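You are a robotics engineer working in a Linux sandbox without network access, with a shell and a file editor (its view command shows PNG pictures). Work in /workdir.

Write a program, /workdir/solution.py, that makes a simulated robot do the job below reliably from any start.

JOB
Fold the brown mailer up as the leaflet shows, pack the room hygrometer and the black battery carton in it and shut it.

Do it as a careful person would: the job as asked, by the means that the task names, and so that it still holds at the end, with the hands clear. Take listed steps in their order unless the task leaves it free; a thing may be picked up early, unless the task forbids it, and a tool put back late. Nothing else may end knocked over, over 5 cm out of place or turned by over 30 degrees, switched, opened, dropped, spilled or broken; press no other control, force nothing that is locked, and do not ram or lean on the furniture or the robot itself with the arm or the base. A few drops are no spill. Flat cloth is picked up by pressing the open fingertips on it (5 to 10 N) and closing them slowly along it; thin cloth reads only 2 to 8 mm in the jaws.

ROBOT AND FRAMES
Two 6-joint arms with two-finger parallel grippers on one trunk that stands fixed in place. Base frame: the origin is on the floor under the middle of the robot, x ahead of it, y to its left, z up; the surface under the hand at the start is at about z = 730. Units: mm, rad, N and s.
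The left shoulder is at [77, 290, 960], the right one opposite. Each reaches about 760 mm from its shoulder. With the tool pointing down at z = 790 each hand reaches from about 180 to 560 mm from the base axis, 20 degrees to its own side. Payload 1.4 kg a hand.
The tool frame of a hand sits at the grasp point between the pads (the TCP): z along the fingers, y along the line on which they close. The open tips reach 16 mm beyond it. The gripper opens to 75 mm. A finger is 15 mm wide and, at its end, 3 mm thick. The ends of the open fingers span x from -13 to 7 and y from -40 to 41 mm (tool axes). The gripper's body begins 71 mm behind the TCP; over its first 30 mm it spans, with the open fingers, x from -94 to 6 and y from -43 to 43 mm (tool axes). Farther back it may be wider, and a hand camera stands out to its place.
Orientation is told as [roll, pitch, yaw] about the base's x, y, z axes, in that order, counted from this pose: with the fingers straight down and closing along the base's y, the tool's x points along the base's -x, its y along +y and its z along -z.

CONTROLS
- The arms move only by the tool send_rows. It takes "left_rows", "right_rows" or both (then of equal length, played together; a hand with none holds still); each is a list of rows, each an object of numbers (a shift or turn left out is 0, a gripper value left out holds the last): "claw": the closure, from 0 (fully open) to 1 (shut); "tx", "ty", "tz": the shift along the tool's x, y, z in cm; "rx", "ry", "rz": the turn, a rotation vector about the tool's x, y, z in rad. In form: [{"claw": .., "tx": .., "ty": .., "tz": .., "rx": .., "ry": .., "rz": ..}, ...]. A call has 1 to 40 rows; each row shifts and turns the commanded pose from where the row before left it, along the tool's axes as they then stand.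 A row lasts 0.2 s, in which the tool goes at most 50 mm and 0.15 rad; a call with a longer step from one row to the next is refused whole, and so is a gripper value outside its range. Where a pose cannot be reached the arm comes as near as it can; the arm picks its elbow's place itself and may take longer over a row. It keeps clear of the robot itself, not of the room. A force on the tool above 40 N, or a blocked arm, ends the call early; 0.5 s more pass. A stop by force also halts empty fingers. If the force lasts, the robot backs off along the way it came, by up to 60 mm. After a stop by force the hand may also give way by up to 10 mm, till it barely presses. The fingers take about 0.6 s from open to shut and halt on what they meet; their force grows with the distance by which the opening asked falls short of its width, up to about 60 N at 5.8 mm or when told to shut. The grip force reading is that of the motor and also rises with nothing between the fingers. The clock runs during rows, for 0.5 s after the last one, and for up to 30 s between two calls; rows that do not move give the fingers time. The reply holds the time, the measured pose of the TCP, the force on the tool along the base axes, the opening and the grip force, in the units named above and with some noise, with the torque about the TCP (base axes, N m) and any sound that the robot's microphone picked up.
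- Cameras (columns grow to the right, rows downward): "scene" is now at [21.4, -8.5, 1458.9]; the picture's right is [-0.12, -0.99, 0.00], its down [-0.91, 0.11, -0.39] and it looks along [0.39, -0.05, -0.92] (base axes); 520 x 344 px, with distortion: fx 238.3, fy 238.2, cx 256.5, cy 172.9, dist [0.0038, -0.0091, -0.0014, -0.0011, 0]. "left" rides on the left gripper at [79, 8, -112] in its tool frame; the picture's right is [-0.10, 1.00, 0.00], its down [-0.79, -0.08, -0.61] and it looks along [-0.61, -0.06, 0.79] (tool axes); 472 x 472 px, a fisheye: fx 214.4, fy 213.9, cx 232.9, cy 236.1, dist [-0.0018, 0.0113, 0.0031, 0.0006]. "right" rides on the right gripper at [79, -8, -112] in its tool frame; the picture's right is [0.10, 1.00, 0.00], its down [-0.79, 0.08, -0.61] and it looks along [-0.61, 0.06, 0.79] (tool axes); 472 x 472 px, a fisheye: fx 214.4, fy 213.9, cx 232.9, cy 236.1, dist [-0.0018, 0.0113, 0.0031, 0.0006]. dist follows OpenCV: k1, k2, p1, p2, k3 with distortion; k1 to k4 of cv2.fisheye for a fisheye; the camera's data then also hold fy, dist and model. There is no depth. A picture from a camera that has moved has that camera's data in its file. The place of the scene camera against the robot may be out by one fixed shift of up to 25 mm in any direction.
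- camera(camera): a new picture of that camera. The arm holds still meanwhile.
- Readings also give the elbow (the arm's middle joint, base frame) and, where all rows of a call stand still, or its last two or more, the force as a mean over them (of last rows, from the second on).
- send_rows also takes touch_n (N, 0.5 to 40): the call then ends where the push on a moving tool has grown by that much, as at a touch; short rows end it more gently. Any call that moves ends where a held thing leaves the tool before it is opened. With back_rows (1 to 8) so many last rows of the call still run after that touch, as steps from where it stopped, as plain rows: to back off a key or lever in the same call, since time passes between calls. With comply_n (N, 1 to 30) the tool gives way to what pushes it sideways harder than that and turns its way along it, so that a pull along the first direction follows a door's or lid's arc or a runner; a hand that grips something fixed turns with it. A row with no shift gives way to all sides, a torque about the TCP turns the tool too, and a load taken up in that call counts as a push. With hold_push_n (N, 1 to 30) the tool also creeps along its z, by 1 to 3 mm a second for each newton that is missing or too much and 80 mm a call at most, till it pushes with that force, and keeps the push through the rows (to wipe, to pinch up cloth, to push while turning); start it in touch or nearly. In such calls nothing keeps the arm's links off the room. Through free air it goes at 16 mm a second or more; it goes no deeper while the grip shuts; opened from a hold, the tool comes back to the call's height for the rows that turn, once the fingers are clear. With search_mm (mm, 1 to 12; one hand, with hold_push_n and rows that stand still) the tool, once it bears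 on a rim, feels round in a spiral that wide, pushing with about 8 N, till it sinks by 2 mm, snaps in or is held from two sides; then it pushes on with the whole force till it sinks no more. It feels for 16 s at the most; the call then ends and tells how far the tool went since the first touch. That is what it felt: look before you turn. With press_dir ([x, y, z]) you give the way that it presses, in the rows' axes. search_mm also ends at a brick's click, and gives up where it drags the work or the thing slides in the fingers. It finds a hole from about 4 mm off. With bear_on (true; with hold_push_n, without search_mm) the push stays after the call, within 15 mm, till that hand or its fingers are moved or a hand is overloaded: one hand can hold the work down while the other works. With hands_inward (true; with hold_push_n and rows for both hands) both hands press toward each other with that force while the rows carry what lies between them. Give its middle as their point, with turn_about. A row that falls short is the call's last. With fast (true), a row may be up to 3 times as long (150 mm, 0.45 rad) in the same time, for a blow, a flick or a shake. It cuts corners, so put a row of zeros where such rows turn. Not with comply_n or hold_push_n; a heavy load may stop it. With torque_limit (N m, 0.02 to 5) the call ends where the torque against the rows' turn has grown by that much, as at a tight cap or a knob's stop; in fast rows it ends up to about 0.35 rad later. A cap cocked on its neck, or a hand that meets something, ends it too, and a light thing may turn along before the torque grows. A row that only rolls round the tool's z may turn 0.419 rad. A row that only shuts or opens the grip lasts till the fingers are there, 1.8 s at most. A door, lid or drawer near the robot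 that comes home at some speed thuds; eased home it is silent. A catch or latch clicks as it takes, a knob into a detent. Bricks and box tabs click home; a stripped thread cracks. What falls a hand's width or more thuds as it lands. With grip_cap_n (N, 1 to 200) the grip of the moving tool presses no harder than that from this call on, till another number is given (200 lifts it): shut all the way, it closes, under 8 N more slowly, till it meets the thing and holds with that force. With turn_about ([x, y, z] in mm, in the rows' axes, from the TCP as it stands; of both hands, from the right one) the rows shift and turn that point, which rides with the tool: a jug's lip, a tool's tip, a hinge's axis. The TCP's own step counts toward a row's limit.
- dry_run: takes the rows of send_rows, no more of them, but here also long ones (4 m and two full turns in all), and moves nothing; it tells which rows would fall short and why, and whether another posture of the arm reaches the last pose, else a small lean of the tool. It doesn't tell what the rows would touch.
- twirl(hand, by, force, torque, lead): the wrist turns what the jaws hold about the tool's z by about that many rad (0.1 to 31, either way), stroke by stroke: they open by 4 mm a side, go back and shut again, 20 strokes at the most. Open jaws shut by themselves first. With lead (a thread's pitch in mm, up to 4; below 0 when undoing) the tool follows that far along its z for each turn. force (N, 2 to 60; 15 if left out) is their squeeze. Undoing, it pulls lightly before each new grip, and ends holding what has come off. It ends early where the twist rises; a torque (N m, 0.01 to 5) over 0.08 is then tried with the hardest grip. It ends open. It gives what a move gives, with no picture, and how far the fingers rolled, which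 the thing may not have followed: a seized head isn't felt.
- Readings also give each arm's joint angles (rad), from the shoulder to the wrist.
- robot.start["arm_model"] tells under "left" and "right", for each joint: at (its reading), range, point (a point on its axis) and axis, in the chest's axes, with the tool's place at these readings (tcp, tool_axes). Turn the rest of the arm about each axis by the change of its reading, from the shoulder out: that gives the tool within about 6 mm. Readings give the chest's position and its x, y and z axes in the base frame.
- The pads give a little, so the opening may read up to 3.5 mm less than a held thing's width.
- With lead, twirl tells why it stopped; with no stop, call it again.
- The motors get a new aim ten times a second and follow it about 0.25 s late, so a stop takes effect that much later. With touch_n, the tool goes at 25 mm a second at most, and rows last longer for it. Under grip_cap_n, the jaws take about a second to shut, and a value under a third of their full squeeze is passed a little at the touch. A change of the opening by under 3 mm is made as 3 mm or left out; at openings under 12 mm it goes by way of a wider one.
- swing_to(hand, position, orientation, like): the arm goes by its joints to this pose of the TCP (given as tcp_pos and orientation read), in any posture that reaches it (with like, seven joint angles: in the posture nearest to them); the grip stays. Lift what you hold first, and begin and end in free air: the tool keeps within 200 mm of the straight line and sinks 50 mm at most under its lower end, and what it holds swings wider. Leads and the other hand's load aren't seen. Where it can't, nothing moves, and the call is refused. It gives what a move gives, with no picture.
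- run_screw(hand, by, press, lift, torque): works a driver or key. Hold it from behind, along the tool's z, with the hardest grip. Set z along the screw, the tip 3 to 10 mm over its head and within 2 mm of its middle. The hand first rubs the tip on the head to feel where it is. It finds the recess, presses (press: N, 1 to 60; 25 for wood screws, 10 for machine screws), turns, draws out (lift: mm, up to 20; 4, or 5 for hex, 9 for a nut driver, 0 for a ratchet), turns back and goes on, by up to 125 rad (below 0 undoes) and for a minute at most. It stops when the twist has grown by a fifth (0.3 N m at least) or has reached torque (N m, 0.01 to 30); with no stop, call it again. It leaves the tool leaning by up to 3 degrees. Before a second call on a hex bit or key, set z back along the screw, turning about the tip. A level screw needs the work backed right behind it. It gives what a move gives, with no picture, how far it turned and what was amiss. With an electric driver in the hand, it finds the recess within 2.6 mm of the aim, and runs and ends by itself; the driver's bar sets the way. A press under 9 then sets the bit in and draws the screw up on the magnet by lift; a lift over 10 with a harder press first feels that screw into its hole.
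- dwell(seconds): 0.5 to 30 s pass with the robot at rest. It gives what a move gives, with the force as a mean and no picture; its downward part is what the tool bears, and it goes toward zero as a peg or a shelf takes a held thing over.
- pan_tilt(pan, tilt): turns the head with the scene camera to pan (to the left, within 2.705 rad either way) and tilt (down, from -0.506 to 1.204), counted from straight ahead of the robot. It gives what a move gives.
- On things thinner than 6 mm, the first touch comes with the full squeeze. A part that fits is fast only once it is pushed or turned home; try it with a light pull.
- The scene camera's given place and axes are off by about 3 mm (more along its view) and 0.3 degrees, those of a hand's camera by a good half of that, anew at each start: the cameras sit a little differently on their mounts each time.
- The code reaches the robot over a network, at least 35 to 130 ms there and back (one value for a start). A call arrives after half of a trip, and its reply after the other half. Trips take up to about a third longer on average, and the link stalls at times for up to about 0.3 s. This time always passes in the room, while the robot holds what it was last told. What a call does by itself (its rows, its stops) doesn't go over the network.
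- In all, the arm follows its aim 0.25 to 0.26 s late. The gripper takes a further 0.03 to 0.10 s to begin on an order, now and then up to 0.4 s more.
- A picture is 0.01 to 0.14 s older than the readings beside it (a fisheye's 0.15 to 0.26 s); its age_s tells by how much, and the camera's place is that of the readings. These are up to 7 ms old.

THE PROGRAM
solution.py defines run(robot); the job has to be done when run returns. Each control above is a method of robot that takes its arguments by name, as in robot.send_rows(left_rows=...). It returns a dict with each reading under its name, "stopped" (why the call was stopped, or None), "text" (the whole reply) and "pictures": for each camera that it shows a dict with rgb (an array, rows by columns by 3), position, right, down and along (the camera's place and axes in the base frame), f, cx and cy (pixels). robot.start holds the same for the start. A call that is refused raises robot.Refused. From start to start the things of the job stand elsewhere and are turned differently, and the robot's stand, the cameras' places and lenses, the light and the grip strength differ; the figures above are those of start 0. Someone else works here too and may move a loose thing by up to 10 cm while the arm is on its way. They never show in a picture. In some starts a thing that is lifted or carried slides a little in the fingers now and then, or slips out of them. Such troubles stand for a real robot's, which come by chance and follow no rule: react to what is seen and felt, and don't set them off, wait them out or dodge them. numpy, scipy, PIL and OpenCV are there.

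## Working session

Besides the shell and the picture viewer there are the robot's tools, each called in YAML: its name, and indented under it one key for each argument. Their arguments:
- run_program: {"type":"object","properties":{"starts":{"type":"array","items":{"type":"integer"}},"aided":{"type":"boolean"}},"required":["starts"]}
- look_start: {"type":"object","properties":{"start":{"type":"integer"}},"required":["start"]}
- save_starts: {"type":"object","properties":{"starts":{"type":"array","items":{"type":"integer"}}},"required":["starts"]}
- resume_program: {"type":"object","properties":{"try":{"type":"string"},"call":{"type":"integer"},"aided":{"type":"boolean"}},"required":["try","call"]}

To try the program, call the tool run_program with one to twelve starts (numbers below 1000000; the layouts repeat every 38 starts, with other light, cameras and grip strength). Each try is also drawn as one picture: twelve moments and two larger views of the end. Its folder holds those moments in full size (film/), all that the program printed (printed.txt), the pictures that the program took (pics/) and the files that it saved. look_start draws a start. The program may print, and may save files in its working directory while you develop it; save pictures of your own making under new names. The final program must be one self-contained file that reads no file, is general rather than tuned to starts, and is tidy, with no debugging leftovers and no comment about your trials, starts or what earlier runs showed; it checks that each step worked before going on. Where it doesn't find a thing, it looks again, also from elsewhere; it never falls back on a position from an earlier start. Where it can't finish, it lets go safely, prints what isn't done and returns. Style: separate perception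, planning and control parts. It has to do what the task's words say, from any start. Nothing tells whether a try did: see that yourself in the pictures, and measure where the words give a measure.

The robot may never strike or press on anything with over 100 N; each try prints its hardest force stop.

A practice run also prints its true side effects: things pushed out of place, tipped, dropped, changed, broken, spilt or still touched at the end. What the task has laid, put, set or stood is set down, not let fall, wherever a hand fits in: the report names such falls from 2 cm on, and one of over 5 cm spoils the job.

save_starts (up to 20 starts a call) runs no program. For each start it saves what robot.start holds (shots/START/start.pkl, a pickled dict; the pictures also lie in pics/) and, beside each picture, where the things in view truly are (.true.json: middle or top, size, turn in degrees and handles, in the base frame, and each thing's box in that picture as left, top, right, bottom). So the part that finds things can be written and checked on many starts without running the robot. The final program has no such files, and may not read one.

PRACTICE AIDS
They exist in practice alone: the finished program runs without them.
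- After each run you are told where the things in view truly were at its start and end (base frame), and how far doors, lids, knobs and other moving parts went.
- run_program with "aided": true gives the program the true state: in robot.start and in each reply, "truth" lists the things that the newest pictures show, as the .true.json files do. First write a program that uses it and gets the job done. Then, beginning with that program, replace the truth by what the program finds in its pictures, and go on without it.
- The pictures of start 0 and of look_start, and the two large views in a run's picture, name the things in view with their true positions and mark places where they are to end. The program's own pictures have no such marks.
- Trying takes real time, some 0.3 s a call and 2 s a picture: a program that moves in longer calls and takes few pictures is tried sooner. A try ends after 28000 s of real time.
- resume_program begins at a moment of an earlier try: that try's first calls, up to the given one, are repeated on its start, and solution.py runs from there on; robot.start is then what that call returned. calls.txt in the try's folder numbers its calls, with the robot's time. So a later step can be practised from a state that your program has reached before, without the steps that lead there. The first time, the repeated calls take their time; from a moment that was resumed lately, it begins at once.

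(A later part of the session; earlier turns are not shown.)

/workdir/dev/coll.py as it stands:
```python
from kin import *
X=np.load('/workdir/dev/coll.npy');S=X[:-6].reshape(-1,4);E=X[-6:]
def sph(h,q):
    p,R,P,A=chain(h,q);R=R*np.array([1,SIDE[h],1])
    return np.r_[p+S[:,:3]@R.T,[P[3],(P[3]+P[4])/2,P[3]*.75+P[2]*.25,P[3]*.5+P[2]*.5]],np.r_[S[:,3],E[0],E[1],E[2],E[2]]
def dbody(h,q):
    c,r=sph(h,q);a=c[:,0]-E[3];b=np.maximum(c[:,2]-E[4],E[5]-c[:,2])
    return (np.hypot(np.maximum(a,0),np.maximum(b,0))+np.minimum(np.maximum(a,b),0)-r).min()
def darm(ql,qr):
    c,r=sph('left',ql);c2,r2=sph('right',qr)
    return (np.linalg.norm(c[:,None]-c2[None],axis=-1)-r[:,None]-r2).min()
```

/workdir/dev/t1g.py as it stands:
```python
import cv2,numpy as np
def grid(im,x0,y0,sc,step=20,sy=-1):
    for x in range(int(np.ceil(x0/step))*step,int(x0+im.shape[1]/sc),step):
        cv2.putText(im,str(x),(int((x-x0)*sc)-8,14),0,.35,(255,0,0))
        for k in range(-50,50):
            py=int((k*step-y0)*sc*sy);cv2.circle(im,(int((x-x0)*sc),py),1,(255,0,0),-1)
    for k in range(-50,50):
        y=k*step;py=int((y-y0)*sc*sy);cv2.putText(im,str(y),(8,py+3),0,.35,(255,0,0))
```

```bash
cd /workdir; ls; ls dev; cat solution.py; cat dev/h2.py; cat dev/steps.py
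```

```text
dev
pics
runs
shots
solution.py
start0
view
__pycache__
cam.py
coll.npy
coll.py
fitc.py
fitk.py
h0.py
h1.py
h2.py
kin.py
kin0.py
last.sh
mont.py
off.sh
probe.pkl
steps.py
t1.py
t1g.py
t2.py
t3.py
t4.py
import sys; sys.path.insert(0,'/workdir/dev')
from steps import *
@guard
def run(robot):
    s=H(robot)
    s.go('right',K((260,0,150),tool(30),joint=True))
    pinch(s,'left',(-87,214),(-1,0),tool(0,(0,18)),0,[10,20,35,50],'wing',cap=12,dn=18)
    s.mark();s.setbox()
    backwall(s)
    s.mark();s.cam('scene')
import numpy as np,pickle,os,glob
from kin import *
import coll
OFF=bool(os.environ.get('OFF'))
np.set_printoptions(precision=1,suppress=True,linewidth=200)
SHORT={'front wall':'F','back wall':'B','lid':'L','tuck flap':'T'}
for a,b in (('left','l'),('right','r')):
    SHORT.update({a+' front ear':b+'fe',a+' back ear':b+'be',a+' outer wall':b+'o',a+' wall top':b+'t',a+' inner wall':b+'i',a+' lid wing':b+'w'})
def ax(z,x):
    z=np.array(z,float);z/=np.linalg.norm(z);x=np.array(x,float);x=x-z*(x@z);x/=np.linalg.norm(x)
    return np.c_[x,np.cross(z,x),z]
D=np.radians
V=lambda *a:np.array(a,float)
PLAY=V(.004,.020,.015,.012,.011,.009);STIFF=V(78,75,75,15,13,10)
TIP=V(1,0,16)
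def tool(yaw=0,lean=(0,0)):
    """box frame; yaw 0: camera toward the front; lean: degrees the fingers point toward +u,+v"""
    R=Rz(D(yaw))@ax([0,0,-1],[0,-1,0])
    return rv(D(np.array([lean[1],-lean[0],0.])))@R
def f3(v): return ','.join(f'{x:.0f}' for x in v)
def say(*a): print(*a) if OFF else print(*a,file=open('log.txt','a'))
class Halt(Exception): pass
class K:
    """keyframe: point pt of the tool at p (box frame), axes R, pushing with F, jaws gap"""
    def __init__(s,p=None,R=None,F=None,gap=None,pt=None,n=None,step=20,joint=False):
        s.p=p;s.R=R;s.F=F;s.gap=gap;s.pt=pt;s.n=n;s.step=step;s.joint=joint
class Arm:
    def __init__(s,h,r):
        s.h=h;s.cmd=pose(r,h);s.q=ik(h,*s.cmd);s.des=s.q.copy();s.tot=s.q.copy();s.s=np.zeros(6);s.gap=75;s.F=np.zeros(3);s.pt=TIP
    def aim(s,q,F,pt):
        p,R,P,A=chain(s.h,q);tot=q+np.cross(A,p+R@pt-P)@F/1000/STIFF
        s.s=np.clip(s.s+(tot-s.tot)/.002,-1,1);s.tot=tot;s.des=q;s.F=F;s.pt=pt
        return fk(s.h,tot+s.s*PLAY)
    def row(s,p1,R1,gap):
        p,R=s.cmd;t=R.T@(p1-p)/10;w=logR(R.T@R1);s.cmd=(p1,R1);s.gap=gap
        return {k:float(v) for k,v in dict(tx=t[0],ty=t[1],tz=t[2],rx=w[0],ry=w[1],rz=w[2],claw=1-gap/75).items()}
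class H:
    def __init__(s,robot,src=None):
        s.robot=robot;s.pics=[]
        if src:
            s.__dict__.update(pickle.load(open(glob.glob(f'/workdir/runs/{src[0]:03d}_*')[0]+f'/state{src[1]}.pkl','rb')));s.r=robot.start;s.truth(s.r);return
        s.r=robot.start;s.A={h:Arm(h,s.r) for h in SIDE};s.ang={};s.things={};s.truth(s.r);s.setbox();s.n=0
    def mark(s,tag=''):
        if OFF: return
        pickle.dump({k:v for k,v in s.__dict__.items() if k not in('robot','pics','r')},open(f'state{s.n}.pkl','wb'));say('== mark',s.n,tag)
    def truth(s,r):
        s.fresh=[]
        for t in r.get('truth') or []:
            s.things[t['name']]=t
            if t['name']=='brown mailer': s.tb=t
            elif 'now' in t and t['name'].startswith('brown'): s.ang[SHORT[t['name'][13:]]]=t['now'];s.fresh.append(SHORT[t['name'][13:]])
    def setbox(s): s.c=np.array([*s.tb['centre'][:2],730.]);s.Rb=Rz(D(s.tb['yaw']))
    def tip(s,h,pt=None,des=False):
        A=s.A[h];p,R=fk(h,A.des if des else A.q);return s.Rb.T@(p+R@(A.pt if pt is None else pt)-s.c),s.Rb.T@R
    def q(s,h,p,R,pt):
        R=s.Rb@R;q=ik(h,s.c+s.Rb@p-R@pt,R)
        if margin(q)<0: raise Exception(f'unreach {h} {p} {None if q is None else np.round(q,2).tolist()}')
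        return q
    def path(s,h,keys):
        A=s.A[h];q=A.des;F=A.F;gap=A.gap;pt=A.pt;out=[]
        for k in keys:
            pt=pt if k.pt is None else V(*k.pt);p,R=fk(h,q);p,R=s.Rb.T@(p+R@pt-s.c),s.Rb.T@R
            p1=p if k.p is None else V(*k.p);R1=R if k.R is None else k.R;F1=F if k.F is None else s.Rb@V(*k.F);w=logR(R.T@R1);gap=gap if k.gap is None else k.gap
            q1=s.q(h,p1,R1,pt)
            n=k.n or int(np.ceil(max(1e-9,np.linalg.norm(p1-p)/k.step,np.linalg.norm(w)/.09,np.linalg.norm(F1-F)/5,np.abs(q1-q).max()/.09 if k.joint else 0)))
            for t in np.arange(1,n+1)/n: out.append((q+(q1-q)*t if k.joint else s.q(h,p+(p1-p)*t,R@rv(w*t),pt),F+(F1-F)*t,pt,gap))
            q,F=q1,F1
        return out
    def rows(s,plans,hold=1):
        n=max(len(v) for v in plans.values())+hold;rows={h:[] for h in plans};s.clear=V(999,999,999)
        for i in range(n):
            st={h:v[min(i,len(v)-1)] for h,v in plans.items()};aim={h:s.A[h].aim(*st[h][:3]) for h in plans}
            qc={h:s.A[h].tot+s.A[h].s*PLAY for h in SIDE};s.clear=np.minimum(s.clear,[min(coll.dbody(h,qc[h]) for h in plans),coll.darm(qc['left'],qc['right']),100*min(margin(qc[h]) for h in plans)])
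            m=int(np.ceil(max(1e-9,*(max(np.linalg.norm(aim[h][0]-s.A[h].cmd[0])/49,np.linalg.norm(logR(s.A[h].cmd[1].T@aim[h][1]))/.147) for h in plans))))
            for h in plans:
                p,R=s.A[h].cmd;w=logR(R.T@aim[h][1])
                rows[h]+=[s.A[h].row(p+(aim[h][0]-p)*t,R@rv(w*t),st[h][3]) for t in np.arange(1,m+1)/m]
        return rows
    def do(s,tag='',hold=1,left=None,right=None,**kw):
        keys={h:(k if isinstance(k,list) else [k]) for h,k in (('left',left),('right',right)) if k}
        rows=s.rows({h:s.path(h,k) for h,k in keys.items()},hold)
        if OFF:
            for h in SIDE: s.A[h].q=s.A[h].des
            say(tag,len(next(iter(rows.values()))),'clear',f3(s.clear),*(f3(s.tip(h)[0]) for h in keys));return
        for i in range(0,len(next(iter(rows.values()))),40):
            r=s.robot.send_rows(**{h+'_rows':v[i:i+40] for h,v in rows.items()},**kw);s.n+=1
            s.report(r,keys,tag)
        return r
    def go(s,h,*keys,tag='',hold=1,**kw): return s.do(tag,hold,**{h:list(keys)},**kw)
    def report(s,r,hands,tag):
        s.r=r
        for h in SIDE: s.A[h].q=ik(h,*pose(r,h))
        s.truth(r)
        note=[l for l in r['text'].split('\n') if not (l.startswith(('left_','right_','chest','head','time_s')) or 'joints allow' in l)]
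        o=f'{s.n} {tag}'
        for h in hands:
            (p,R),(p1,R1)=s.tip(h),s.tip(h,des=True)
            o+=f" {h[0]} {f3(p)} e{f3(p-p1)} r{f3(np.degrees(logR(R@R1.T)))} F{f3(s.Rb.T@r[h+'_force'])} W{','.join(f'{v:.1f}' for v in s.force(h))} g{r[h+'_finger_gap']:.0f}"
        b=s.Rb.T@(np.array(s.tb['centre'])-s.c)
        o+=f" box{b[0]:.0f},{b[1]:.0f},{b[2]:.0f},y{s.tb['yaw']:.0f},t{s.tb['tilt']} "+' '.join(f'{k}={s.ang[k]:.0f}' for k in sorted(s.fresh) if abs(s.ang[k])>=1)
        say(o,f'CLEAR {f3(s.clear)}' if min(s.clear)<10 else '',[l[:110] for l in note if 'stops so far' not in l] or '')
        if r['stopped'] or any('reach' in l for l in note): raise Halt()
    def force(s,h):
        A=s.A[h];p,R,P,a=chain(h,A.q);J=np.cross(a,p+R@A.pt-P)/1000;w=1/(PLAY*STIFF)
        return s.Rb.T@np.linalg.lstsq(J*w[:,None],(A.tot-A.q)*STIFF*w,rcond=None)[0]
    def gap(s,h,nominal): return nominal if OFF else s.r[h+'_finger_gap']
    def cam(s,c,tag=''):
        if OFF: return
        r=s.robot.camera(camera=c);s.n+=1;s.truth(r);s.pics.append(dict(c=c,tag=tag,pic=r['pictures'][c],r={k:v for k,v in s.r.items() if k!='pictures'},truth=r.get('truth')))
        pickle.dump(s.pics,open('pics.pkl','wb'));return r['pictures'][c]

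class Fake:
    def __init__(s,c=(400,0),yaw=-90):
        s.start=pickle.load(open('/workdir/shots/0/start.pkl','rb'));s.start['truth']=[dict(name='brown mailer',centre=[*c,731],yaw=yaw,tilt=0)]
def guard(f):
    def run(robot):
        try: f(robot)
        except Halt: pass
        except Exception as e:
            if OFF: raise
            import traceback;say(traceback.format_exc()[-400:])
    return run
from h2 import *
up=V(0,0,1)
def slide(s,c,yaw=-90):
    """drag the blank with a fingertip on each side"""
    s.setbox();pts={'left':V(-125,0,3),'right':V(125,0,3)}
    base=s.Rb.T@Rz(D(-90))
    Rs={h:base@tool(-50*SIDE[h],(12*SIDE[h],0)) for h in SIDE}
    s.do('over',**{h:K(pts[h]+up*70,Rs[h],(0,0,0),0,TIP,joint=True) for h in SIDE})
    s.do('press',**{h:[K(pts[h]+up*6),K(pts[h],n=2),K(F=-up*5,n=2)] for h in SIDE})
    p0={h:s.tip(h)[0] for h in SIDE}
    T=s.Rb.T@Rz(D(yaw));t=s.Rb.T@(V(*c,730)-s.c);w=logR(T)
    n=int(max(np.linalg.norm(t)/15,abs(w[2])/.08,2))
    s.do('drag',**{h:[K(rv(w*k/n)@pts[h]+t*k/n,n=1) for k in range(1,n+1)] for h in SIDE})
    err={h:T@p0[h]+t-s.tip(h)[0] for h in SIDE}
    s.do('trim',**{h:K(s.tip(h,des=True)[0]+err[h]*V(1,1,0),n=2) for h in SIDE})
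    s.do('up',**{h:[K(F=(0,0,0)),K(s.tip(h)[0]+up*60)] for h in SIDE})
    if OFF: s.tb['centre']=[*c,731];s.tb['yaw']=yaw
    s.setbox()
def pinch(s,h,p,out,R0,th0,angs,tag,cap=10,dn=20,lean=7,x=7,back=20):
    """p: inner fingertip; out: direction of the flap; R0: tool with its y along out"""
    out=V(*out,0);axis=np.cross(out,up);sg=-np.sign(R0[:,1]@out);pt=(x,39*sg,16);p=V(*p,3);hh=63*np.sin(D(th0))
    R=lambda a:rv(axis*D(a-lean))@R0
    s.go(h,K(p+up*(20+hh),R(0),(0,0,0),75,pt,joint=True),tag=tag)
    s.go(h,K(p+up*14,step=15),K(p+up*4,n=2),K(p,F=-up*dn,n=5))
    for k in range(12):
        if OFF: lean=3;break
        m=(s.Rb.T@s.r[h+'_wrist_torque'])@axis;say('   lean',lean,'m %.2f'%m)
        if m<-.012*dn: break
        lean-=1;s.go(h,K(R=R(0)))
    s.go(h,K(gap=0,n=4),grip_cap_n=cap)
    g=s.gap(h,68*np.cos(D(th0)));pt=(x,sg*(g/2+1.5),16)
    p=s.tip(h,pt,True)[0]
    for a in angs: s.go(h,K(p,R(a),pt=pt),tag=f'lift{a}',hold=0)
    s.go(h,K(gap=min(75,g+25),n=2),K(F=(0,0,0)),K(p+out*5+up*(15+63*np.sin(D(th0+angs[-1]-back))),R(0),gap=75),tag='off')
def hold(s,h,p,R,F=18,tag='hold'):
    p=V(*p,3)
    s.go(h,K(p+up*80,R,(0,0,0),0,TIP,joint=True),K(p+up*8),K(p,n=2),K(F=-up*F,n=4),tag=tag)
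def unhold(s,h,z=90):
    s.go(h,K(F=(0,0,0),n=2),K(s.tip(h,des=True)[0]+up*z),tag='unhold')
def backwall(s):
    h='left';hold(s,'right',(65,0),tool(30,(-30,15)))
    R=tool(-90,(55,0))
    s.go(h,K((-200,212,60),R,(0,0,0),0,(-5,0,16),joint=True),K((-175,212,12)),K((-135,212,8),step=10),tag='under')
    def at(a,u,r=145,off=8): a=D(a);return V(u,66.5+r*np.cos(a)+off*np.sin(a),r*np.sin(a)-off*np.cos(a)+3)
    for aa in ((10,20),(30,40,50),(60,70,80),(90,100,110),(118,)):
        s.go(h,*[K(at(a,np.interp(a,[10,50],[-128,-85]))) for a in aa],tag=f'a{aa[-1]}')
    s.go(h,*[K(at(a,-85)) for a in (105,95,85)],K(at(80,-200)),tag='off')
    unhold(s,'right')
```

```bash
cd /workdir; cat dev/kin.py dev/cam.py dev/coll.py dev/off.sh dev/mont.py; ls runs; cat shots/33/*.true.json | head -150
```

```text
import numpy as np
from scipy.spatial.transform import Rotation as Ro
DOWN=np.diag([-1.,1,-1])
def rot(o): return Ro.from_euler('xyz',o).as_matrix()@DOWN
def eul(R): return Ro.from_matrix(R@DOWN).as_euler('xyz')
def rv(v): return Ro.from_rotvec(v).as_matrix()
def logR(R): return Ro.from_matrix(R).as_rotvec()
def Rx(a): c,s=np.cos(a),np.sin(a); return np.array([[1,0,0],[0,c,-s],[0,s,c]])
def Ry(a): c,s=np.cos(a),np.sin(a); return np.array([[c,0,s],[0,1,0],[-s,0,c]])
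def Rz(a): c,s=np.cos(a),np.sin(a); return np.array([[c,-s,0],[s,c,0],[0,0,1]])
SIDE={'left':1.,'right':-1.}
TOOL0=np.array([[0,0,1.],[0,1,0],[-1,0,0]])
LO=np.array([-2.583,-1.536,0.035,-1.536,0.035,-2.059]);HI=np.array([3.019,2.059,3.054,1.536,3.107,2.059])
FORE=np.hypot(244.9,60);FA=np.arctan2(60,244.9)
def chain(h,q):
    s=SIDE[h]
    p0=np.array([60,300*s,960.]);R1=Rz(-s*q[0])
    p1=p0+R1@[20,0,0];R2=R1@Ry(q[1])
    p2=p1+R2@[0,0,264];R3=R2@Ry(q[2]-np.pi/2)
    p3=p2+R3@[244.9,0,60];R4=R3@Ry(q[3])
    p4=p3+R4@[74,0,0];R5=R4@Rz(s*(q[4]-np.pi/2))
    R6=R5@Rx(-s*q[5])
    p=p4+R6@[166.3,0,-44]
    P=np.array([p0,p1,p2,p3,p4,p4]);A=np.array([[0,0,-s],R1[:,1],R1[:,1],R1[:,1],s*R4[:,2],-s*R5[:,0]])
    return p,R6@TOOL0,P,A
def fk(h,q): return chain(h,q)[:2]
def jac(h,q):
    p,R,P,A=chain(h,q)
    return np.vstack([np.cross(A,p-P).T,A.T])
def ik(h,p,R):
    s=SIDE[h]
    W=p-44*R[:,0]-166.3*R[:,2]-np.array([60,300*s,960.])
    a=np.arctan2(W[1],W[0]);R1=Rz(a)
    z=R1.T@R[:,2];W=R1.T@W
    pitch=np.arctan2(-z[2],z[0]);yaw=np.arcsin(np.clip(z[1],-1,1))
    if pitch<-np.pi/2: pitch+=2*np.pi
    r=W[0]-20-74*np.cos(pitch);u=W[2]+74*np.sin(pitch)
    d=np.hypot(r,u)
    c=(264**2+d*d-FORE**2)/(2*264*d);c2=(264**2+FORE**2-d*d)/(2*264*FORE)
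    if abs(c)>1 or abs(c2)>1: return None
    q1=np.pi/2-np.arctan2(u,r)-np.arccos(c)
    q2=np.pi-np.arccos(c2)+FA
    q3=pitch-(q1+q2-np.pi/2)
    M=(R1@Ry(pitch)@Rz(yaw)).T@R@TOOL0.T
    return np.array([-s*a,q1,q2,q3,np.pi/2+s*yaw,-s*np.arctan2(M[2,1],M[1,1])])
def margin(q): return -1 if q is None else min(np.min(q-LO),np.min(HI-q),q[2]-FA-0.15)
def joints(r,h): return np.delete(np.array(r[h+'_joint angles']),2)
def pose(r,h): return np.array(r[h+'_tcp_pos']),rot(r[h+'_orientation'])
if __name__=='__main__':
    import pickle
    np.set_printoptions(precision=3,suppress=True,linewidth=160)
    for s in range(4):
        d=pickle.load(open(f'/workdir/shots/{s}/start.pkl','rb'))
        for h in SIDE:
            q=joints(d,h);p,R=fk(h,q);p1,R1=pose(d,h)
            print(p-p1,logR(R@R1.T),ik(h,p1,R1)-q)
import numpy as np,cv2
from kin import *
class Cam:
    def __init__(s,pic):
        s.rgb=pic['rgb'];s.p=np.array(pic['position'],float)
        R=np.c_[pic['right'],pic['down'],pic['along']];u,_,v=np.linalg.svd(R);s.R=u@v
        s.f=np.array([pic['f'],pic['fy']]);s.c=np.array([pic['cx'],pic['cy']]);s.k=np.array(pic['dist']);s.fish=pic['model']=='fisheye'
    def proj(s,P):
        X=(np.asarray(P,float)-s.p)@s.R;k=s.k
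        if s.fish:
            r=np.hypot(X[...,0],X[...,1])+1e-9;t=np.arctan2(r,X[...,2]);t2=t*t
            g=t*(1+t2*(k[0]+t2*(k[1]+t2*(k[2]+t2*k[3]))))/r
            return X[...,:2]*g[...,None]*s.f+s.c
        z=np.maximum(X[...,2],1e-3);x=X[...,0]/z;y=X[...,1]/z;r2=np.minimum(x*x+y*y,4);g=1+r2*(k[0]+r2*(k[1]+r2*k[4]))
        return np.stack([x*g+2*k[2]*x*y+k[3]*(r2+2*x*x),y*g+k[2]*(r2+2*y*y)+2*k[3]*x*y],-1)*s.f+s.c
    def ray(s,uv):
        m=(np.asarray(uv,float)-s.c)/s.f;k=s.k
        if s.fish:
            d=np.hypot(m[...,0],m[...,1])+1e-9;t=d.copy()
            for _ in range(8): t2=t*t;t=d/(1+t2*(k[0]+t2*(k[1]+t2*(k[2]+t2*k[3]))))
            X=np.concatenate([m*(np.sin(t)/d)[...,None],np.cos(t)[...,None]],-1)
        else:
            x,y=m[...,0].copy(),m[...,1].copy()
            for _ in range(8):
                r2=x*x+y*y;g=1+r2*(k[0]+r2*(k[1]+r2*k[4]))
                x,y=(m[...,0]-2*k[2]*x*y-k[3]*(r2+2*x*x))/g,(m[...,1]-k[2]*(r2+2*y*y)-2*k[3]*x*y)/g
            X=np.stack([x,y,np.ones_like(x)],-1);X/=np.linalg.norm(X,axis=-1,keepdims=True)
        return X@s.R.T
    def onplane(s,uv,z):
        d=s.ray(uv);return s.p+d*((z-s.p[2])/d[...,2])[...,None]
    def warp(s,o,a,b,na,nb):
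        P=np.asarray(o,float)+np.arange(na)[None,:,None]*np.asarray(a,float)+np.arange(nb)[:,None,None]*np.asarray(b,float)
        uv=s.proj(P).astype(np.float32)
        return cv2.remap(s.rgb,uv[...,0],uv[...,1],cv2.INTER_CUBIC)
from kin import *
X=np.load('/workdir/dev/coll.npy');S=X[:-6].reshape(-1,4);E=X[-6:]
def sph(h,q):
    p,R,P,A=chain(h,q);R=R*np.array([1,SIDE[h],1])
    return np.r_[p+S[:,:3]@R.T,[P[3],(P[3]+P[4])/2,P[3]*.75+P[2]*.25,P[3]*.5+P[2]*.5]],np.r_[S[:,3],E[0],E[1],E[2],E[2]]
def dbody(h,q):
    c,r=sph(h,q);a=c[:,0]-E[3];b=np.maximum(c[:,2]-E[4],E[5]-c[:,2])
    return (np.hypot(np.maximum(a,0),np.maximum(b,0))+np.minimum(np.maximum(a,b),0)-r).min()
def darm(ql,qr):
    c,r=sph('left',ql);c2,r2=sph('right',qr)
    return (np.linalg.norm(c[:,None]-c2[None],axis=-1)-r[:,None]-r2).min()
#!/bin/sh
cd /workdir; OFF=1 python3 -c "
import sys;sys.path.insert(0,'/workdir');sys.path.insert(0,'/workdir/dev')
import solution,h2;solution.run(h2.Fake($1))"
import sys,cv2,numpy as np
def mont(files,cols,scale=1.0,out='/workdir/view/m.png',labels=None):
    ims=[]
    for i,f in enumerate(files):
        im=cv2.imread(f) if isinstance(f,str) else f
        im=cv2.resize(im,None,fx=scale,fy=scale,interpolation=cv2.INTER_CUBIC if scale>1 else cv2.INTER_AREA)
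        lab=labels[i] if labels else (f[-28:] if isinstance(f,str) else str(i))
        cv2.putText(im,lab,(2,12),0,0.4,(0,255,255),1)
        ims.append(im)
    H=max(i.shape[0] for i in ims);W=max(i.shape[1] for i in ims)
    rows=(len(ims)+cols-1)//cols
    M=np.zeros((H*rows,W*cols,3),np.uint8)
    for k,im in enumerate(ims):
        M[k//cols*H:k//cols*H+im.shape[0],k%cols*W:k%cols*W+im.shape[1]]=im
    cv2.imwrite(out,M)
if __name__=='__main__':
    mont(sys.argv[3:],int(sys.argv[1]),float(sys.argv[2]))
003_start0
004_start0
005_start0
006_start0
007_start33
008_start33
009_start33
010_start33
011_start33
012_start24
013_start24
014_start5
015_start24
016_start5
017_start5
018_start5
019_start5
020_start24
021_start24
022_start20
023_start33
024_start24
025_start33cat: 'shots/33/*.true.json': No such file or directory
```

```bash
cd /workdir; ls shots/33 shots/33/pics pics start0 start0/pics; python3 -c "
import json,glob
for f in sorted(glob.glob('shots/33/**/*.true.json',recursive=True))[:3]:
    print(f); d=json.load(open(f))
    for t in (d if isinstance(d,list) else d.get('things',d)): print('  ',json.dumps(t)[:330])
" | head -70; cat runs/025_start33/log.txt; cat dev/t2.py
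```

```text
pics:

shots/33:
pics
start.pkl

shots/33/pics:
000_left.json
000_left.png
000_left.true.json
000_right.json
000_right.png
000_right.true.json
000_scene.json
000_scene.png
000_scene.true.json

start0:
pics

start0/pics:
000_left.json
000_left.png
000_right.json
000_right.png
000_scene.json
000_scene.png
shots/33/pics/000_left.true.json
   {"name": "brown mailer", "centre": [316.0, 45.0, 731.0], "size": [216.0, 133.0, 3.0], "yaw": -85.0, "tilt": 0, "foot_top_z": [730.0, 733.0], "box": [57, 92, 203, 208]}
   {"name": "room hygrometer", "centre": [335.0, 432.0, 740.0], "size": [54.0, 78.0, 20.0], "yaw": -175.0, "tilt": 0, "foot_top_z": [730.0, 750.0], "box": [335, 122, 391, 172]}
   {"name": "brown mailer inside", "top": [320.0, 45.0, 733.0], "size": [172.0, 106.0], "yaw": -85.0}
   {"name": "black battery carton", "centre": [345.0, -243.0, 738.0], "size": [52.0, 60.0, 17.0], "yaw": -122.0, "tilt": 0, "foot_top_z": [730.0, 747.0], "box": [16, 180, 43, 218]}
   {"name": "brown mailer left wall top", "centre": [299.0, 219.0, 731.0], "moves": "turns", "axis": [1.0, 0.1, 0.0], "pivot": [300.0, 216.0, 731.0], "now": 0.0, "shut_open": [90.0, 0.0], "box": [218, 84, 242, 166]}
   {"name": "brown mailer left outer wall", "centre": [303.0, 184.0, 731.0], "moves": "turns", "axis": [1.0, 0.1, 0.0], "pivot": [306.0, 153.0, 731.0], "now": 0.0, "shut_open": [90.0, 0.0], "box": [168, 82, 238, 177]}
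   {"name": "brown mailer left inner wall", "centre": [296.0, 253.0, 731.0], "handles": [[294.0, 276.0, 731.0]], "moves": "turns", "axis": [1.0, 0.1, 0.0], "pivot": [299.0, 222.0, 731.0], "now": 0.0, "shut_open": [90.0, 0.0], "box": [223, 78, 281, 166]}
   {"name": "brown mailer right front ear", "centre": [233.0, -98.0, 731.0], "handles": [[239.0, -122.0, 731.0]], "moves": "turns", "axis": [-1.0, -0.1, 0.0], "pivot": [228.0, -69.0, 731.0], "now": -0.0, "shut_open": [90.0, 0.0], "box": [33, 103, 75, 155]}
   {"name": "brown mailer left back ear", "centre": [400.0, 188.0, 731.0], "handles": [[393.0, 213.0, 731.0]], "moves": "turns", "axis": [1.0, 0.1, 0.0], "pivot": [404.0, 159.0, 731.0], "now": 0.0, "shut_open": [90.0, 0.0], "box": [196, 171, 241, 209]}
   {"name": "brown mailer right outer wall", "centre": [329.0, -94.0, 731.0], "moves": "turns", "axis": [-1.0, -0.1, 0.0], "pivot": [326.0, -63.0, 731.0], "now": 0.0, "shut_open": [90.0, 0.0], "box": [38, 133, 103, 215]}
   {"name": "brown mailer front wall", "centre": [219.0, 36.0, 731.0], "moves": "turns", "axis": [-0.1, 1.0, 0.0], "pivot": [250.0, 39.0, 731.0], "now": 0.0, "shut_open": [90.0, 0.0], "box": [46, 53, 181, 147]}
   {"name": "brown mailer right wall top", "centre": [333.0, -129.0, 731.0], "moves": "turns", "axis": [-1.0, -0.1, 0.0], "pivot": [332.0, -125.0, 731.0], "now": 0.0, "shut_open": [90.0, 0.0], "box": [37, 147, 80, 213]}
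   {"name": "brown mailer left front ear", "centre": [207.0, 170.0, 731.0], "handles": [[209.0, 195.0, 731.0]], "moves": "turns", "axis": [1.0, 0.1, 0.0], "pivot": [208.0, 140.0, 731.0], "now": -0.0, "shut_open": [90.0, 0.0], "box": [156, 49, 217, 95]}
   {"name": "brown mailer right inner wall", "centre": [336.0, -163.0, 731.0], "handles": [[338.0, -186.0, 731.0]], "moves": "turns", "axis": [-1.0, -0.1, 0.0], "pivot": [333.0, -132.0, 731.0], "now": 0.0, "shut_open": [90.0, 0.0], "box": [24, 148, 78, 218]}
   {"name": "brown mailer right back ear", "centre": [425.0, -80.0, 731.0], "handles": [[424.0, -105.0, 731.0]], "moves": "turns", "axis": [-1.0, -0.1, 0.0], "pivot": [424.0, -50.0, 731.0], "now": 0.0, "shut_open": [90.0, 0.0], "box": [76, 205, 109, 232]}
   {"name": "brown mailer left lid wing", "centre": [500.0, 184.0, 731.0], "handles": [[512.0, 207.0, 731.0]], "moves": "turns", "axis": [1.0, 0.1, 0.0], "pivot": [499.0, 160.0, 731.0], "now": 0.0, "shut_open": [90.0, 0.0], "box": [203, 211, 243, 260]}
shots/33/pics/000_right.true.json
   {"name": "brown mailer", "centre": [316.0, 45.0, 731.0], "size": [216.0, 133.0, 3.0], "yaw": -85.0, "tilt": 0, "foot_top_z": [730.0, 733.0], "box": [218, 140, 361, 220]}
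   {"name": "room hygrometer", "centre": [335.0, 432.0, 740.0], "size": [54.0, 78.0, 20.0], "yaw": -175.0, "tilt": 0, "foot_top_z": [730.0, 750.0], "box": [419, 210, 451, 235]}
   {"name": "brown mailer inside", "top": [320.0, 45.0, 733.0], "size": [172.0, 106.0], "yaw": -85.0}
   {"name": "black battery carton", "centre": [345.0, -243.0, 738.0], "size": [52.0, 60.0, 17.0], "yaw": -122.0, "tilt": 0, "foot_top_z": [730.0, 747.0], "box": [100, 163, 140, 210]}
   {"name": "brown mailer left wall top", "centre": [299.0, 219.0, 731.0], "moves": "turns", "axis": [1.0, 0.1, 0.0], "pivot": [300.0, 216.0, 731.0], "now": 0.0, "shut_open": [90.0, 0.0], "box": [360, 154, 393, 222]}
   {"name": "brown mailer left outer wall", "centre": [303.0, 184.0, 731.0], "moves": "turns", "axis": [1.0, 0.1, 0.0], "pivot": [306.0, 153.0, 731.0], "now": 0.0, "shut_open": [90.0, 0.0], "box": [333, 147, 392, 223]}
   {"name": "brown mailer left inner wall", "centre": [296.0, 253.0, 731.0], "handles": [[294.0, 276.0, 731.0]], "moves": "turns", "axis": [1.0, 0.1, 0.0], "pivot": [299.0, 222.0, 731.0], "now": 0.0, "shut_open": [90.0, 0.0], "box": [363, 154, 416, 223]}
   {"name": "brown mailer right front ear", "centre": [233.0, -98.0, 731.0], "handles": [[239.0, -122.0, 731.0]], "moves": "turns", "axis": [-1.0, -0.1, 0.0], "pivot": [228.0, -69.0, 731.0], "now": -0.0, "shut_open": [90.0, 0.0], "box": [175, 100, 222, 141]}
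   {"name": "brown mailer left back ear", "centre": [400.0, 188.0, 731.0], "handles": [[393.0, 213.0, 731.0]], "moves": "turns", "axis": [1.0, 0.1, 0.0], "pivot": [404.0, 159.0, 731.0], "now": 0.0, "shut_open": [90.0, 0.0], "box": [329, 221, 363, 246]}
   {"name": "brown mailer right outer wall", "centre": [329.0, -94.0, 731.0], "moves": "turns", "axis": [-1.0, -0.1, 0.0], "pivot": [326.0, -63.0, 731.0], "now": 0.0, "shut_open": [90.0, 0.0], "box": [173, 139, 222, 218]}
   {"name": "brown mailer front wall", "centre": [219.0, 36.0, 731.0], "moves": "turns", "axis": [-0.1, 1.0, 0.0], "pivot": [250.0, 39.0, 731.0], "now": 0.0, "shut_open": [90.0, 0.0], "box": [219, 98, 368, 153]}
   {"name": "brown mailer right wall top", "centre": [333.0, -129.0, 731.0], "moves": "turns", "axis": [-1.0, -0.1, 0.0], "pivot": [332.0, -125.0, 731.0], "now": 0.0, "shut_open": [90.0, 0.0], "box": [170, 143, 189, 215]}
   {"name": "brown mailer left front ear", "centre": [207.0, 170.0, 731.0], "handles": [[209.0, 195.0, 731.0]], "moves": "turns", "axis": [1.0, 0.1, 0.0], "pivot": [208.0, 140.0, 731.0], "now": -0.0, "shut_open": [90.0, 0.0], "box": [348, 112, 393, 156]}
   {"name": "brown mailer right inner wall", "centre": [336.0, -163.0, 731.0], "handles": [[338.0, -186.0, 731.0]], "moves": "turns", "axis": [-1.0, -0.1, 0.0], "pivot": [333.0, -132.0, 731.0], "now": 0.0, "shut_open": [90.0, 0.0], "box": [134, 143, 186, 216]}
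   {"name": "brown mailer right back ear", "centre": [425.0, -80.0, 731.0], "handles": [[424.0, -105.0, 731.0]], "moves": "turns", "axis": [-1.0, -0.1, 0.0], "pivot": [424.0, -50.0, 731.0], "now": 0.0, "shut_open": [90.0, 0.0], "box": [189, 217, 224, 244]}
   {"name": "brown mailer left lid wing", "centre": [500.0, 184.0, 731.0], "handles": [[512.0, 207.0, 731.0]], "moves": "turns", "axis": [1.0, 0.1, 0.0], "pivot": [499.0, 160.0, 731.0], "now": 0.0, "shut_open": [90.0, 0.0], "box": [322, 247, 340, 268]}
shots/33/pics/000_scene.true.json
   {"name": "brown mailer", "centre": [316.0, 45.0, 731.0], "size": [216.0, 133.0, 3.0], "yaw": -85.0, "tilt": 0, "foot_top_z": [730.0, 733.0], "box": [240, 168, 311, 216]}
   {"name": "room hygrometer", "centre": [335.0, 432.0, 740.0], "size": [54.0, 78.0, 20.0], "yaw": -175.0, "tilt": 0, "foot_top_z": [730.0, 750.0], "box": [158, 147, 185, 165]}
   {"name": "brown mailer inside", "top": [320.0, 45.0, 733.0], "size": [172.0, 106.0], "yaw": -85.0}
   {"name": "black battery carton", "centre": [345.0, -243.0, 738.0], "size": [52.0, 60.0, 17.0], "yaw": -122.0, "tilt": 0, "foot_top_z": [730.0, 747.0], "box": [352, 192, 378, 217]}
   {"name": "brown mailer left wall top", "centre": [299.0, 219.0, 731.0], "moves": "turns", "axis": [1.0, 0.1, 0.0], "pivot": [300.0, 216.0, 731.0], "now": 0.0, "shut_open": [90.0, 0.0], "box": [220, 165, 231, 199]}
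   {"name": "brown mailer left outer wall", "centre": [303.0, 184.0, 731.0], "moves": "turns", "axis": [1.0, 0.1, 0.0], "pivot": [306.0, 153.0, 731.0], "now": 0.0, "shut_open": [90.0, 0.0], "box": [222, 164, 249, 203]}
   {"name": "brown mailer left inner wall", "centre": [296.0, 253.0, 731.0], "handles": [[294.0, 276.0, 731.0]], "moves": "turns", "axis": [1.0, 0.1, 0.0], "pivot": [299.0, 222.0, 731.0], "now": 0.0, "shut_open": [90.0, 0.0], "box": [202, 163, 229, 199]}
   {"name": "brown mailer right front ear", "centre": [233.0, -98.0, 731.0], "handles": [[239.0, -122.0, 731.0]], "moves": "turns", "axis": [-1.0, -0.1, 0.0], "pivot": [228.0, -69.0, 731.0], "now": -0.0, "shut_open": [90.0, 0.0], "box": [304, 216, 325, 235]}
   {"name": "brown mailer left back ear", "centre": [400.0, 188.0, 731.0], "handles": [[393.0, 213.0, 731.0]], "moves": "turns", "axis": [1.0, 0.1, 0.0], "pivot": [404.0, 159.0, 731.0], "now": 0.0, "shut_open": [90.0, 0.0], "box": [233, 152, 253, 167]}
   {"name": "brown mailer right outer wall", "centre": [329.0, -94.0, 731.0], "moves": "turns", "axis": [-1.0, -0.1, 0.0], "pivot": [326.0, -63.0, 731.0], "now": 0.0, "shut_open": [90.0, 0.0], "box": [306, 178, 329, 219]}
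   {"name": "brown mailer front wall", "centre": [219.0, 36.0, 731.0], "moves": "turns", "axis": [-0.1, 1.0, 0.0], "pivot": [250.0, 39.0, 731.0], "now": 0.0, "shut_open": [90.0, 0.0], "box": [239, 203, 305, 234]}
   {"name": "brown mailer right wall top", "centre": [333.0, -129.0, 731.0], "moves": "turns", "axis": [-1.0, -0.1, 0.0], "pivot": [332.0, -125.0, 731.0], "now": 0.0, "shut_open": [90.0, 0.0], "box": [327, 184, 330, 218]}
   {"name": "brown mailer left front ear", "centre": [207.0, 170.0, 731.0], "handles": [[209.0, 195.0, 731.0]], "moves": "turns", "axis": [1.0, 0.1, 0.0], "pivot": [208.0, 140.0, 731.0], "now": -0.0, "shut_open": [90.0, 0.0], "box": [219, 201, 241, 218]}
   {"name": "brown mailer right inner wall", "centre": [336.0, -163.0, 731.0], "handles": [[338.0, -186.0, 731.0]], "moves": "turns", "axis": [-1.0, -0.1, 0.0], "pivot": [333.0, -132.0, 731.0], "now": 0.0, "shut_open": [90.0, 0.0], "box": [328, 186, 349, 221]}
   {"name": "brown mailer right back ear", "centre": [425.0, -80.0, 731.0], "handles": [[424.0, -105.0, 731.0]], "moves": "turns", "axis": [-1.0, -0.1, 0.0], "pivot": [424.0, -50.0, 731.0], "now": 0.0, "shut_open": [90.0, 0.0], "box": [310, 172, 327, 180]}
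   {"name": "brown mailer left lid wing", "centre": [500.0, 184.0, 731.0], "handles": [[512.0, 207.0, 731.0]], "moves": "turns", "axis": [1.0, 0.1, 0.0], "pivot": [499.0, 160.0, 731.0], "now": 0.0, "shut_open": [90.0, 0.0], "box": [244, 126, 261, 152]}
1  r 260,1,149 e0,1,-1 r-0,-0,0 F-2,4,0 W-0.1,0.2,-0.7 g75 box0,0,1,y-85,t0   
2 back l -116,55,22 e-2,-2,-1 r-1,0,0 F-1,-0,1 W0.4,0.2,-0.6 g75 box0,0,1,y-85,t0   
3  l -119,56,6 e-5,-1,3 r0,2,-1 F-1,-4,27 W1.0,0.8,-18.6 g74 box0,0,2,y-85,t0   
   lean 7 m 0.80
4  l -120,56,5 e-6,-1,2 r1,2,-1 F0,-3,21 W0.7,0.7,-17.2 g74 box0,0,2,y-85,t0   
   lean 6 m 0.66
5  l -120,55,4 e-6,-2,1 r1,1,-1 F-1,-3,20 W0.5,0.4,-16.5 g74 box0,0,2,y-85,t0   
   lean 5 m 0.67
6  l -120,55,3 e-6,-2,0 r1,2,-1 F-1,-3,18 W0.4,0.4,-15.8 g74 box0,0,2,y-85,t0   
   lean 4 m 0.57
7  l -120,55,2 e-6,-2,-1 r0,2,-2 F0,-2,19 W0.5,0.3,-15.8 g74 box0,0,2,y-85,t0   
   lean 3 m 0.62
8  l -120,56,0 e-6,-1,-3 r1,2,-1 F1,-2,18 W0.4,-0.0,-15.0 g74 box0,0,2,y-85,t0   
   lean 2 m 0.59
9  l -120,55,0 e-6,-2,-3 r0,2,-1 F-0,3,17 W0.3,-0.0,-15.9 g75 box0,0,2,y-85,t0   
   lean 1 m -0.78
10  l -120,53,0 e-6,-4,-3 r-0,2,-0 F-0,1,17 W0.1,0.1,-16.6 g67 box0,1,2,y-85,t0   
11 lift10 l -119,56,1 e-5,-5,-2 r-1,0,0 F-1,3,19 W0.8,-0.0,-20.6 g66 box0,1,2,y-85,t0 B=8 lbe=8  
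12 lift20 l -119,47,-1 e-5,-14,-4 r-2,1,0 F-0,-2,20 W-0.3,0.5,-19.9 g45 box-1,2,2,y-85,t0   
13 lift30 l -121,39,-7 e-7,-22,-10 r-3,0,-0 F2,-2,16 W-0.9,1.1,-21.0 g21 box-1,3,2,y-85,t0   
14 lift45 l -122,32,-19 e-8,-29,-22 r-5,1,-1 F1,-4,16 W-1.7,2.9,-22.4 g0 box-2,4,2,y-86,t0   
15 off l -114,69,45 e0,3,1 r0,0,0 F-1,-3,0 W0.1,-0.1,-0.6 g75 box6,7,2,y-86,t0   
== mark 15 
import pickle,sys
from cam import *
from mont import mont
from scipy.ndimage import map_coordinates,gaussian_filter1d
np.set_printoptions(precision=2,suppress=True,linewidth=160)
L=pickle.load(open('/workdir/runs/006_start0/log.pkl','rb'))['pics']
a=np.radians(-112);Rb=Rz(a);c=np.array([339,-16,732.8])
segs=[((-100,66.5),(100,66.5)),((-100,-66.5),(100,-66.5)),((-92,129.4),(92,129.4)),((-90,259),(90,259))]
for s in (1,-1):
    segs+=[((s*108.3,-18),(s*108.3,18)),((s*174.7,-58),(s*174.7,58)),((s*104.9,74),(s*104.9,124)),((s*104.9,-74),(s*104.9,-124)),((s*97.1,140),(s*97.1,245))]
P=[];N=[]
for a_,b_ in segs:
    a_=np.array(a_,float);b_=np.array(b_,float);l=np.linalg.norm(b_-a_);t=(b_-a_)/l
    for k in np.arange(4,l,8): P.append([*(a_+t*k),0]);N.append([-t[1],t[0],0])
P=np.array(P);N=np.array(N);T=np.cross(N,[0,0,1])
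def fit(C):
    g=np.log(C.rgb.astype(float).mean(2)+1)
    for it,rng in enumerate((14,14,10,8,5,4,3,3)):
        o=np.arange(-rng-10,rng+10.01,.5)
        X=c+(P[:,None,None]+N[:,None,None]*o[None,:,None,None]+T[:,None,None]*np.arange(-4,5.)[None,None,:,None])@Rb.T
        uv=C.proj(X);v=map_coordinates(g,[uv[...,1],uv[...,0]],order=1)
        ok=v.min((1,2))>np.log(95);v=v.mean(2)
        r=(gaussian_filter1d(v,8,axis=1)-gaussian_filter1d(v,3,axis=1))[:,20:-20];o=o[20:-20]
        d=o[r.argmax(1)];w=ok*np.clip(r.max(1)/.01,0,1)
        X=c+P@Rb.T;n=N@Rb.T;u0=C.proj(X);ut=C.proj(X+T@Rb.T)-u0;nn=np.c_[-ut[:,1],ut[:,0]];nn/=np.linalg.norm(nn,axis=1)[:,None]
        tg=C.proj(X+n*d[:,None]);sc=np.abs(((C.proj(X+n)-u0)*nn).sum(1))
        from scipy.optimize import least_squares
        p0,R0=C.p.copy(),C.R.copy()
        def f(x):
            C.p=p0+x[:3];C.R=rv(x[3:]/100)@R0
            return np.r_[w*((C.proj(X)-tg)*nn).sum(1)/np.maximum(sc,1),x*.02]
        x=least_squares(f,np.zeros(6),loss='cauchy',f_scale=max(rng/5,.7)).x;e=f(x)[:-6]
    return np.median(np.abs(e[w>.5])),(w>.5).sum()
acc=[];W=[]
for i in list(range(7))+list(range(8,13)):
    C=Cam(L[i]['pic']);h=L[i]['c'];p0,R0=C.p.copy(),C.R.copy()
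    pt,Rt=pose(L[i]['r'],h)
    C.R=Rz(-.06*-SIDE[h]*-1)@C.R
    q=fit(C);dR=C.R@R0.T
    print(i,h,q,'cam dp',C.p-p0,'dR',np.degrees(logR(dR)),'tip',C.p+dR@(pt+16*Rt[:,2]-p0)-pt-16*Rt[:,2])
    im=C.warp(c+Rb@[-260,330,0],Rb@[.5,0,0],Rb@[0,-.5,0],1040,960).astype(np.float32)
    X=c+(np.array([-260,330,0])+np.arange(1040)[None,:,None]*[.5,0,0]+np.arange(960)[:,None,None]*np.array([0,-.5,0]))@Rb.T
    w=cv2.erode((im.mean(2)>105).astype(np.uint8),np.ones((25,25)))*(150/np.linalg.norm(X-C.p,axis=-1))**6
    w=w*cv2.GaussianBlur((w>0).astype(np.float32),(0,0),15)**6
    if q[0]<.8: acc.append(im*w[...,None]);W.append(w)
im=(sum(acc)/(sum(W)+1e-12)[...,None])
im=np.clip((im-100)*1.9,0,255).astype(np.uint8)[...,::-1].copy()
cv2.imwrite('/workdir/view/tmpl.png',im)
from t1g import grid
im=cv2.resize(im,None,fx=1.5,fy=1.5);grid(im,-260,330,3,20);cv2.imwrite('/workdir/view/m.png',im)
```

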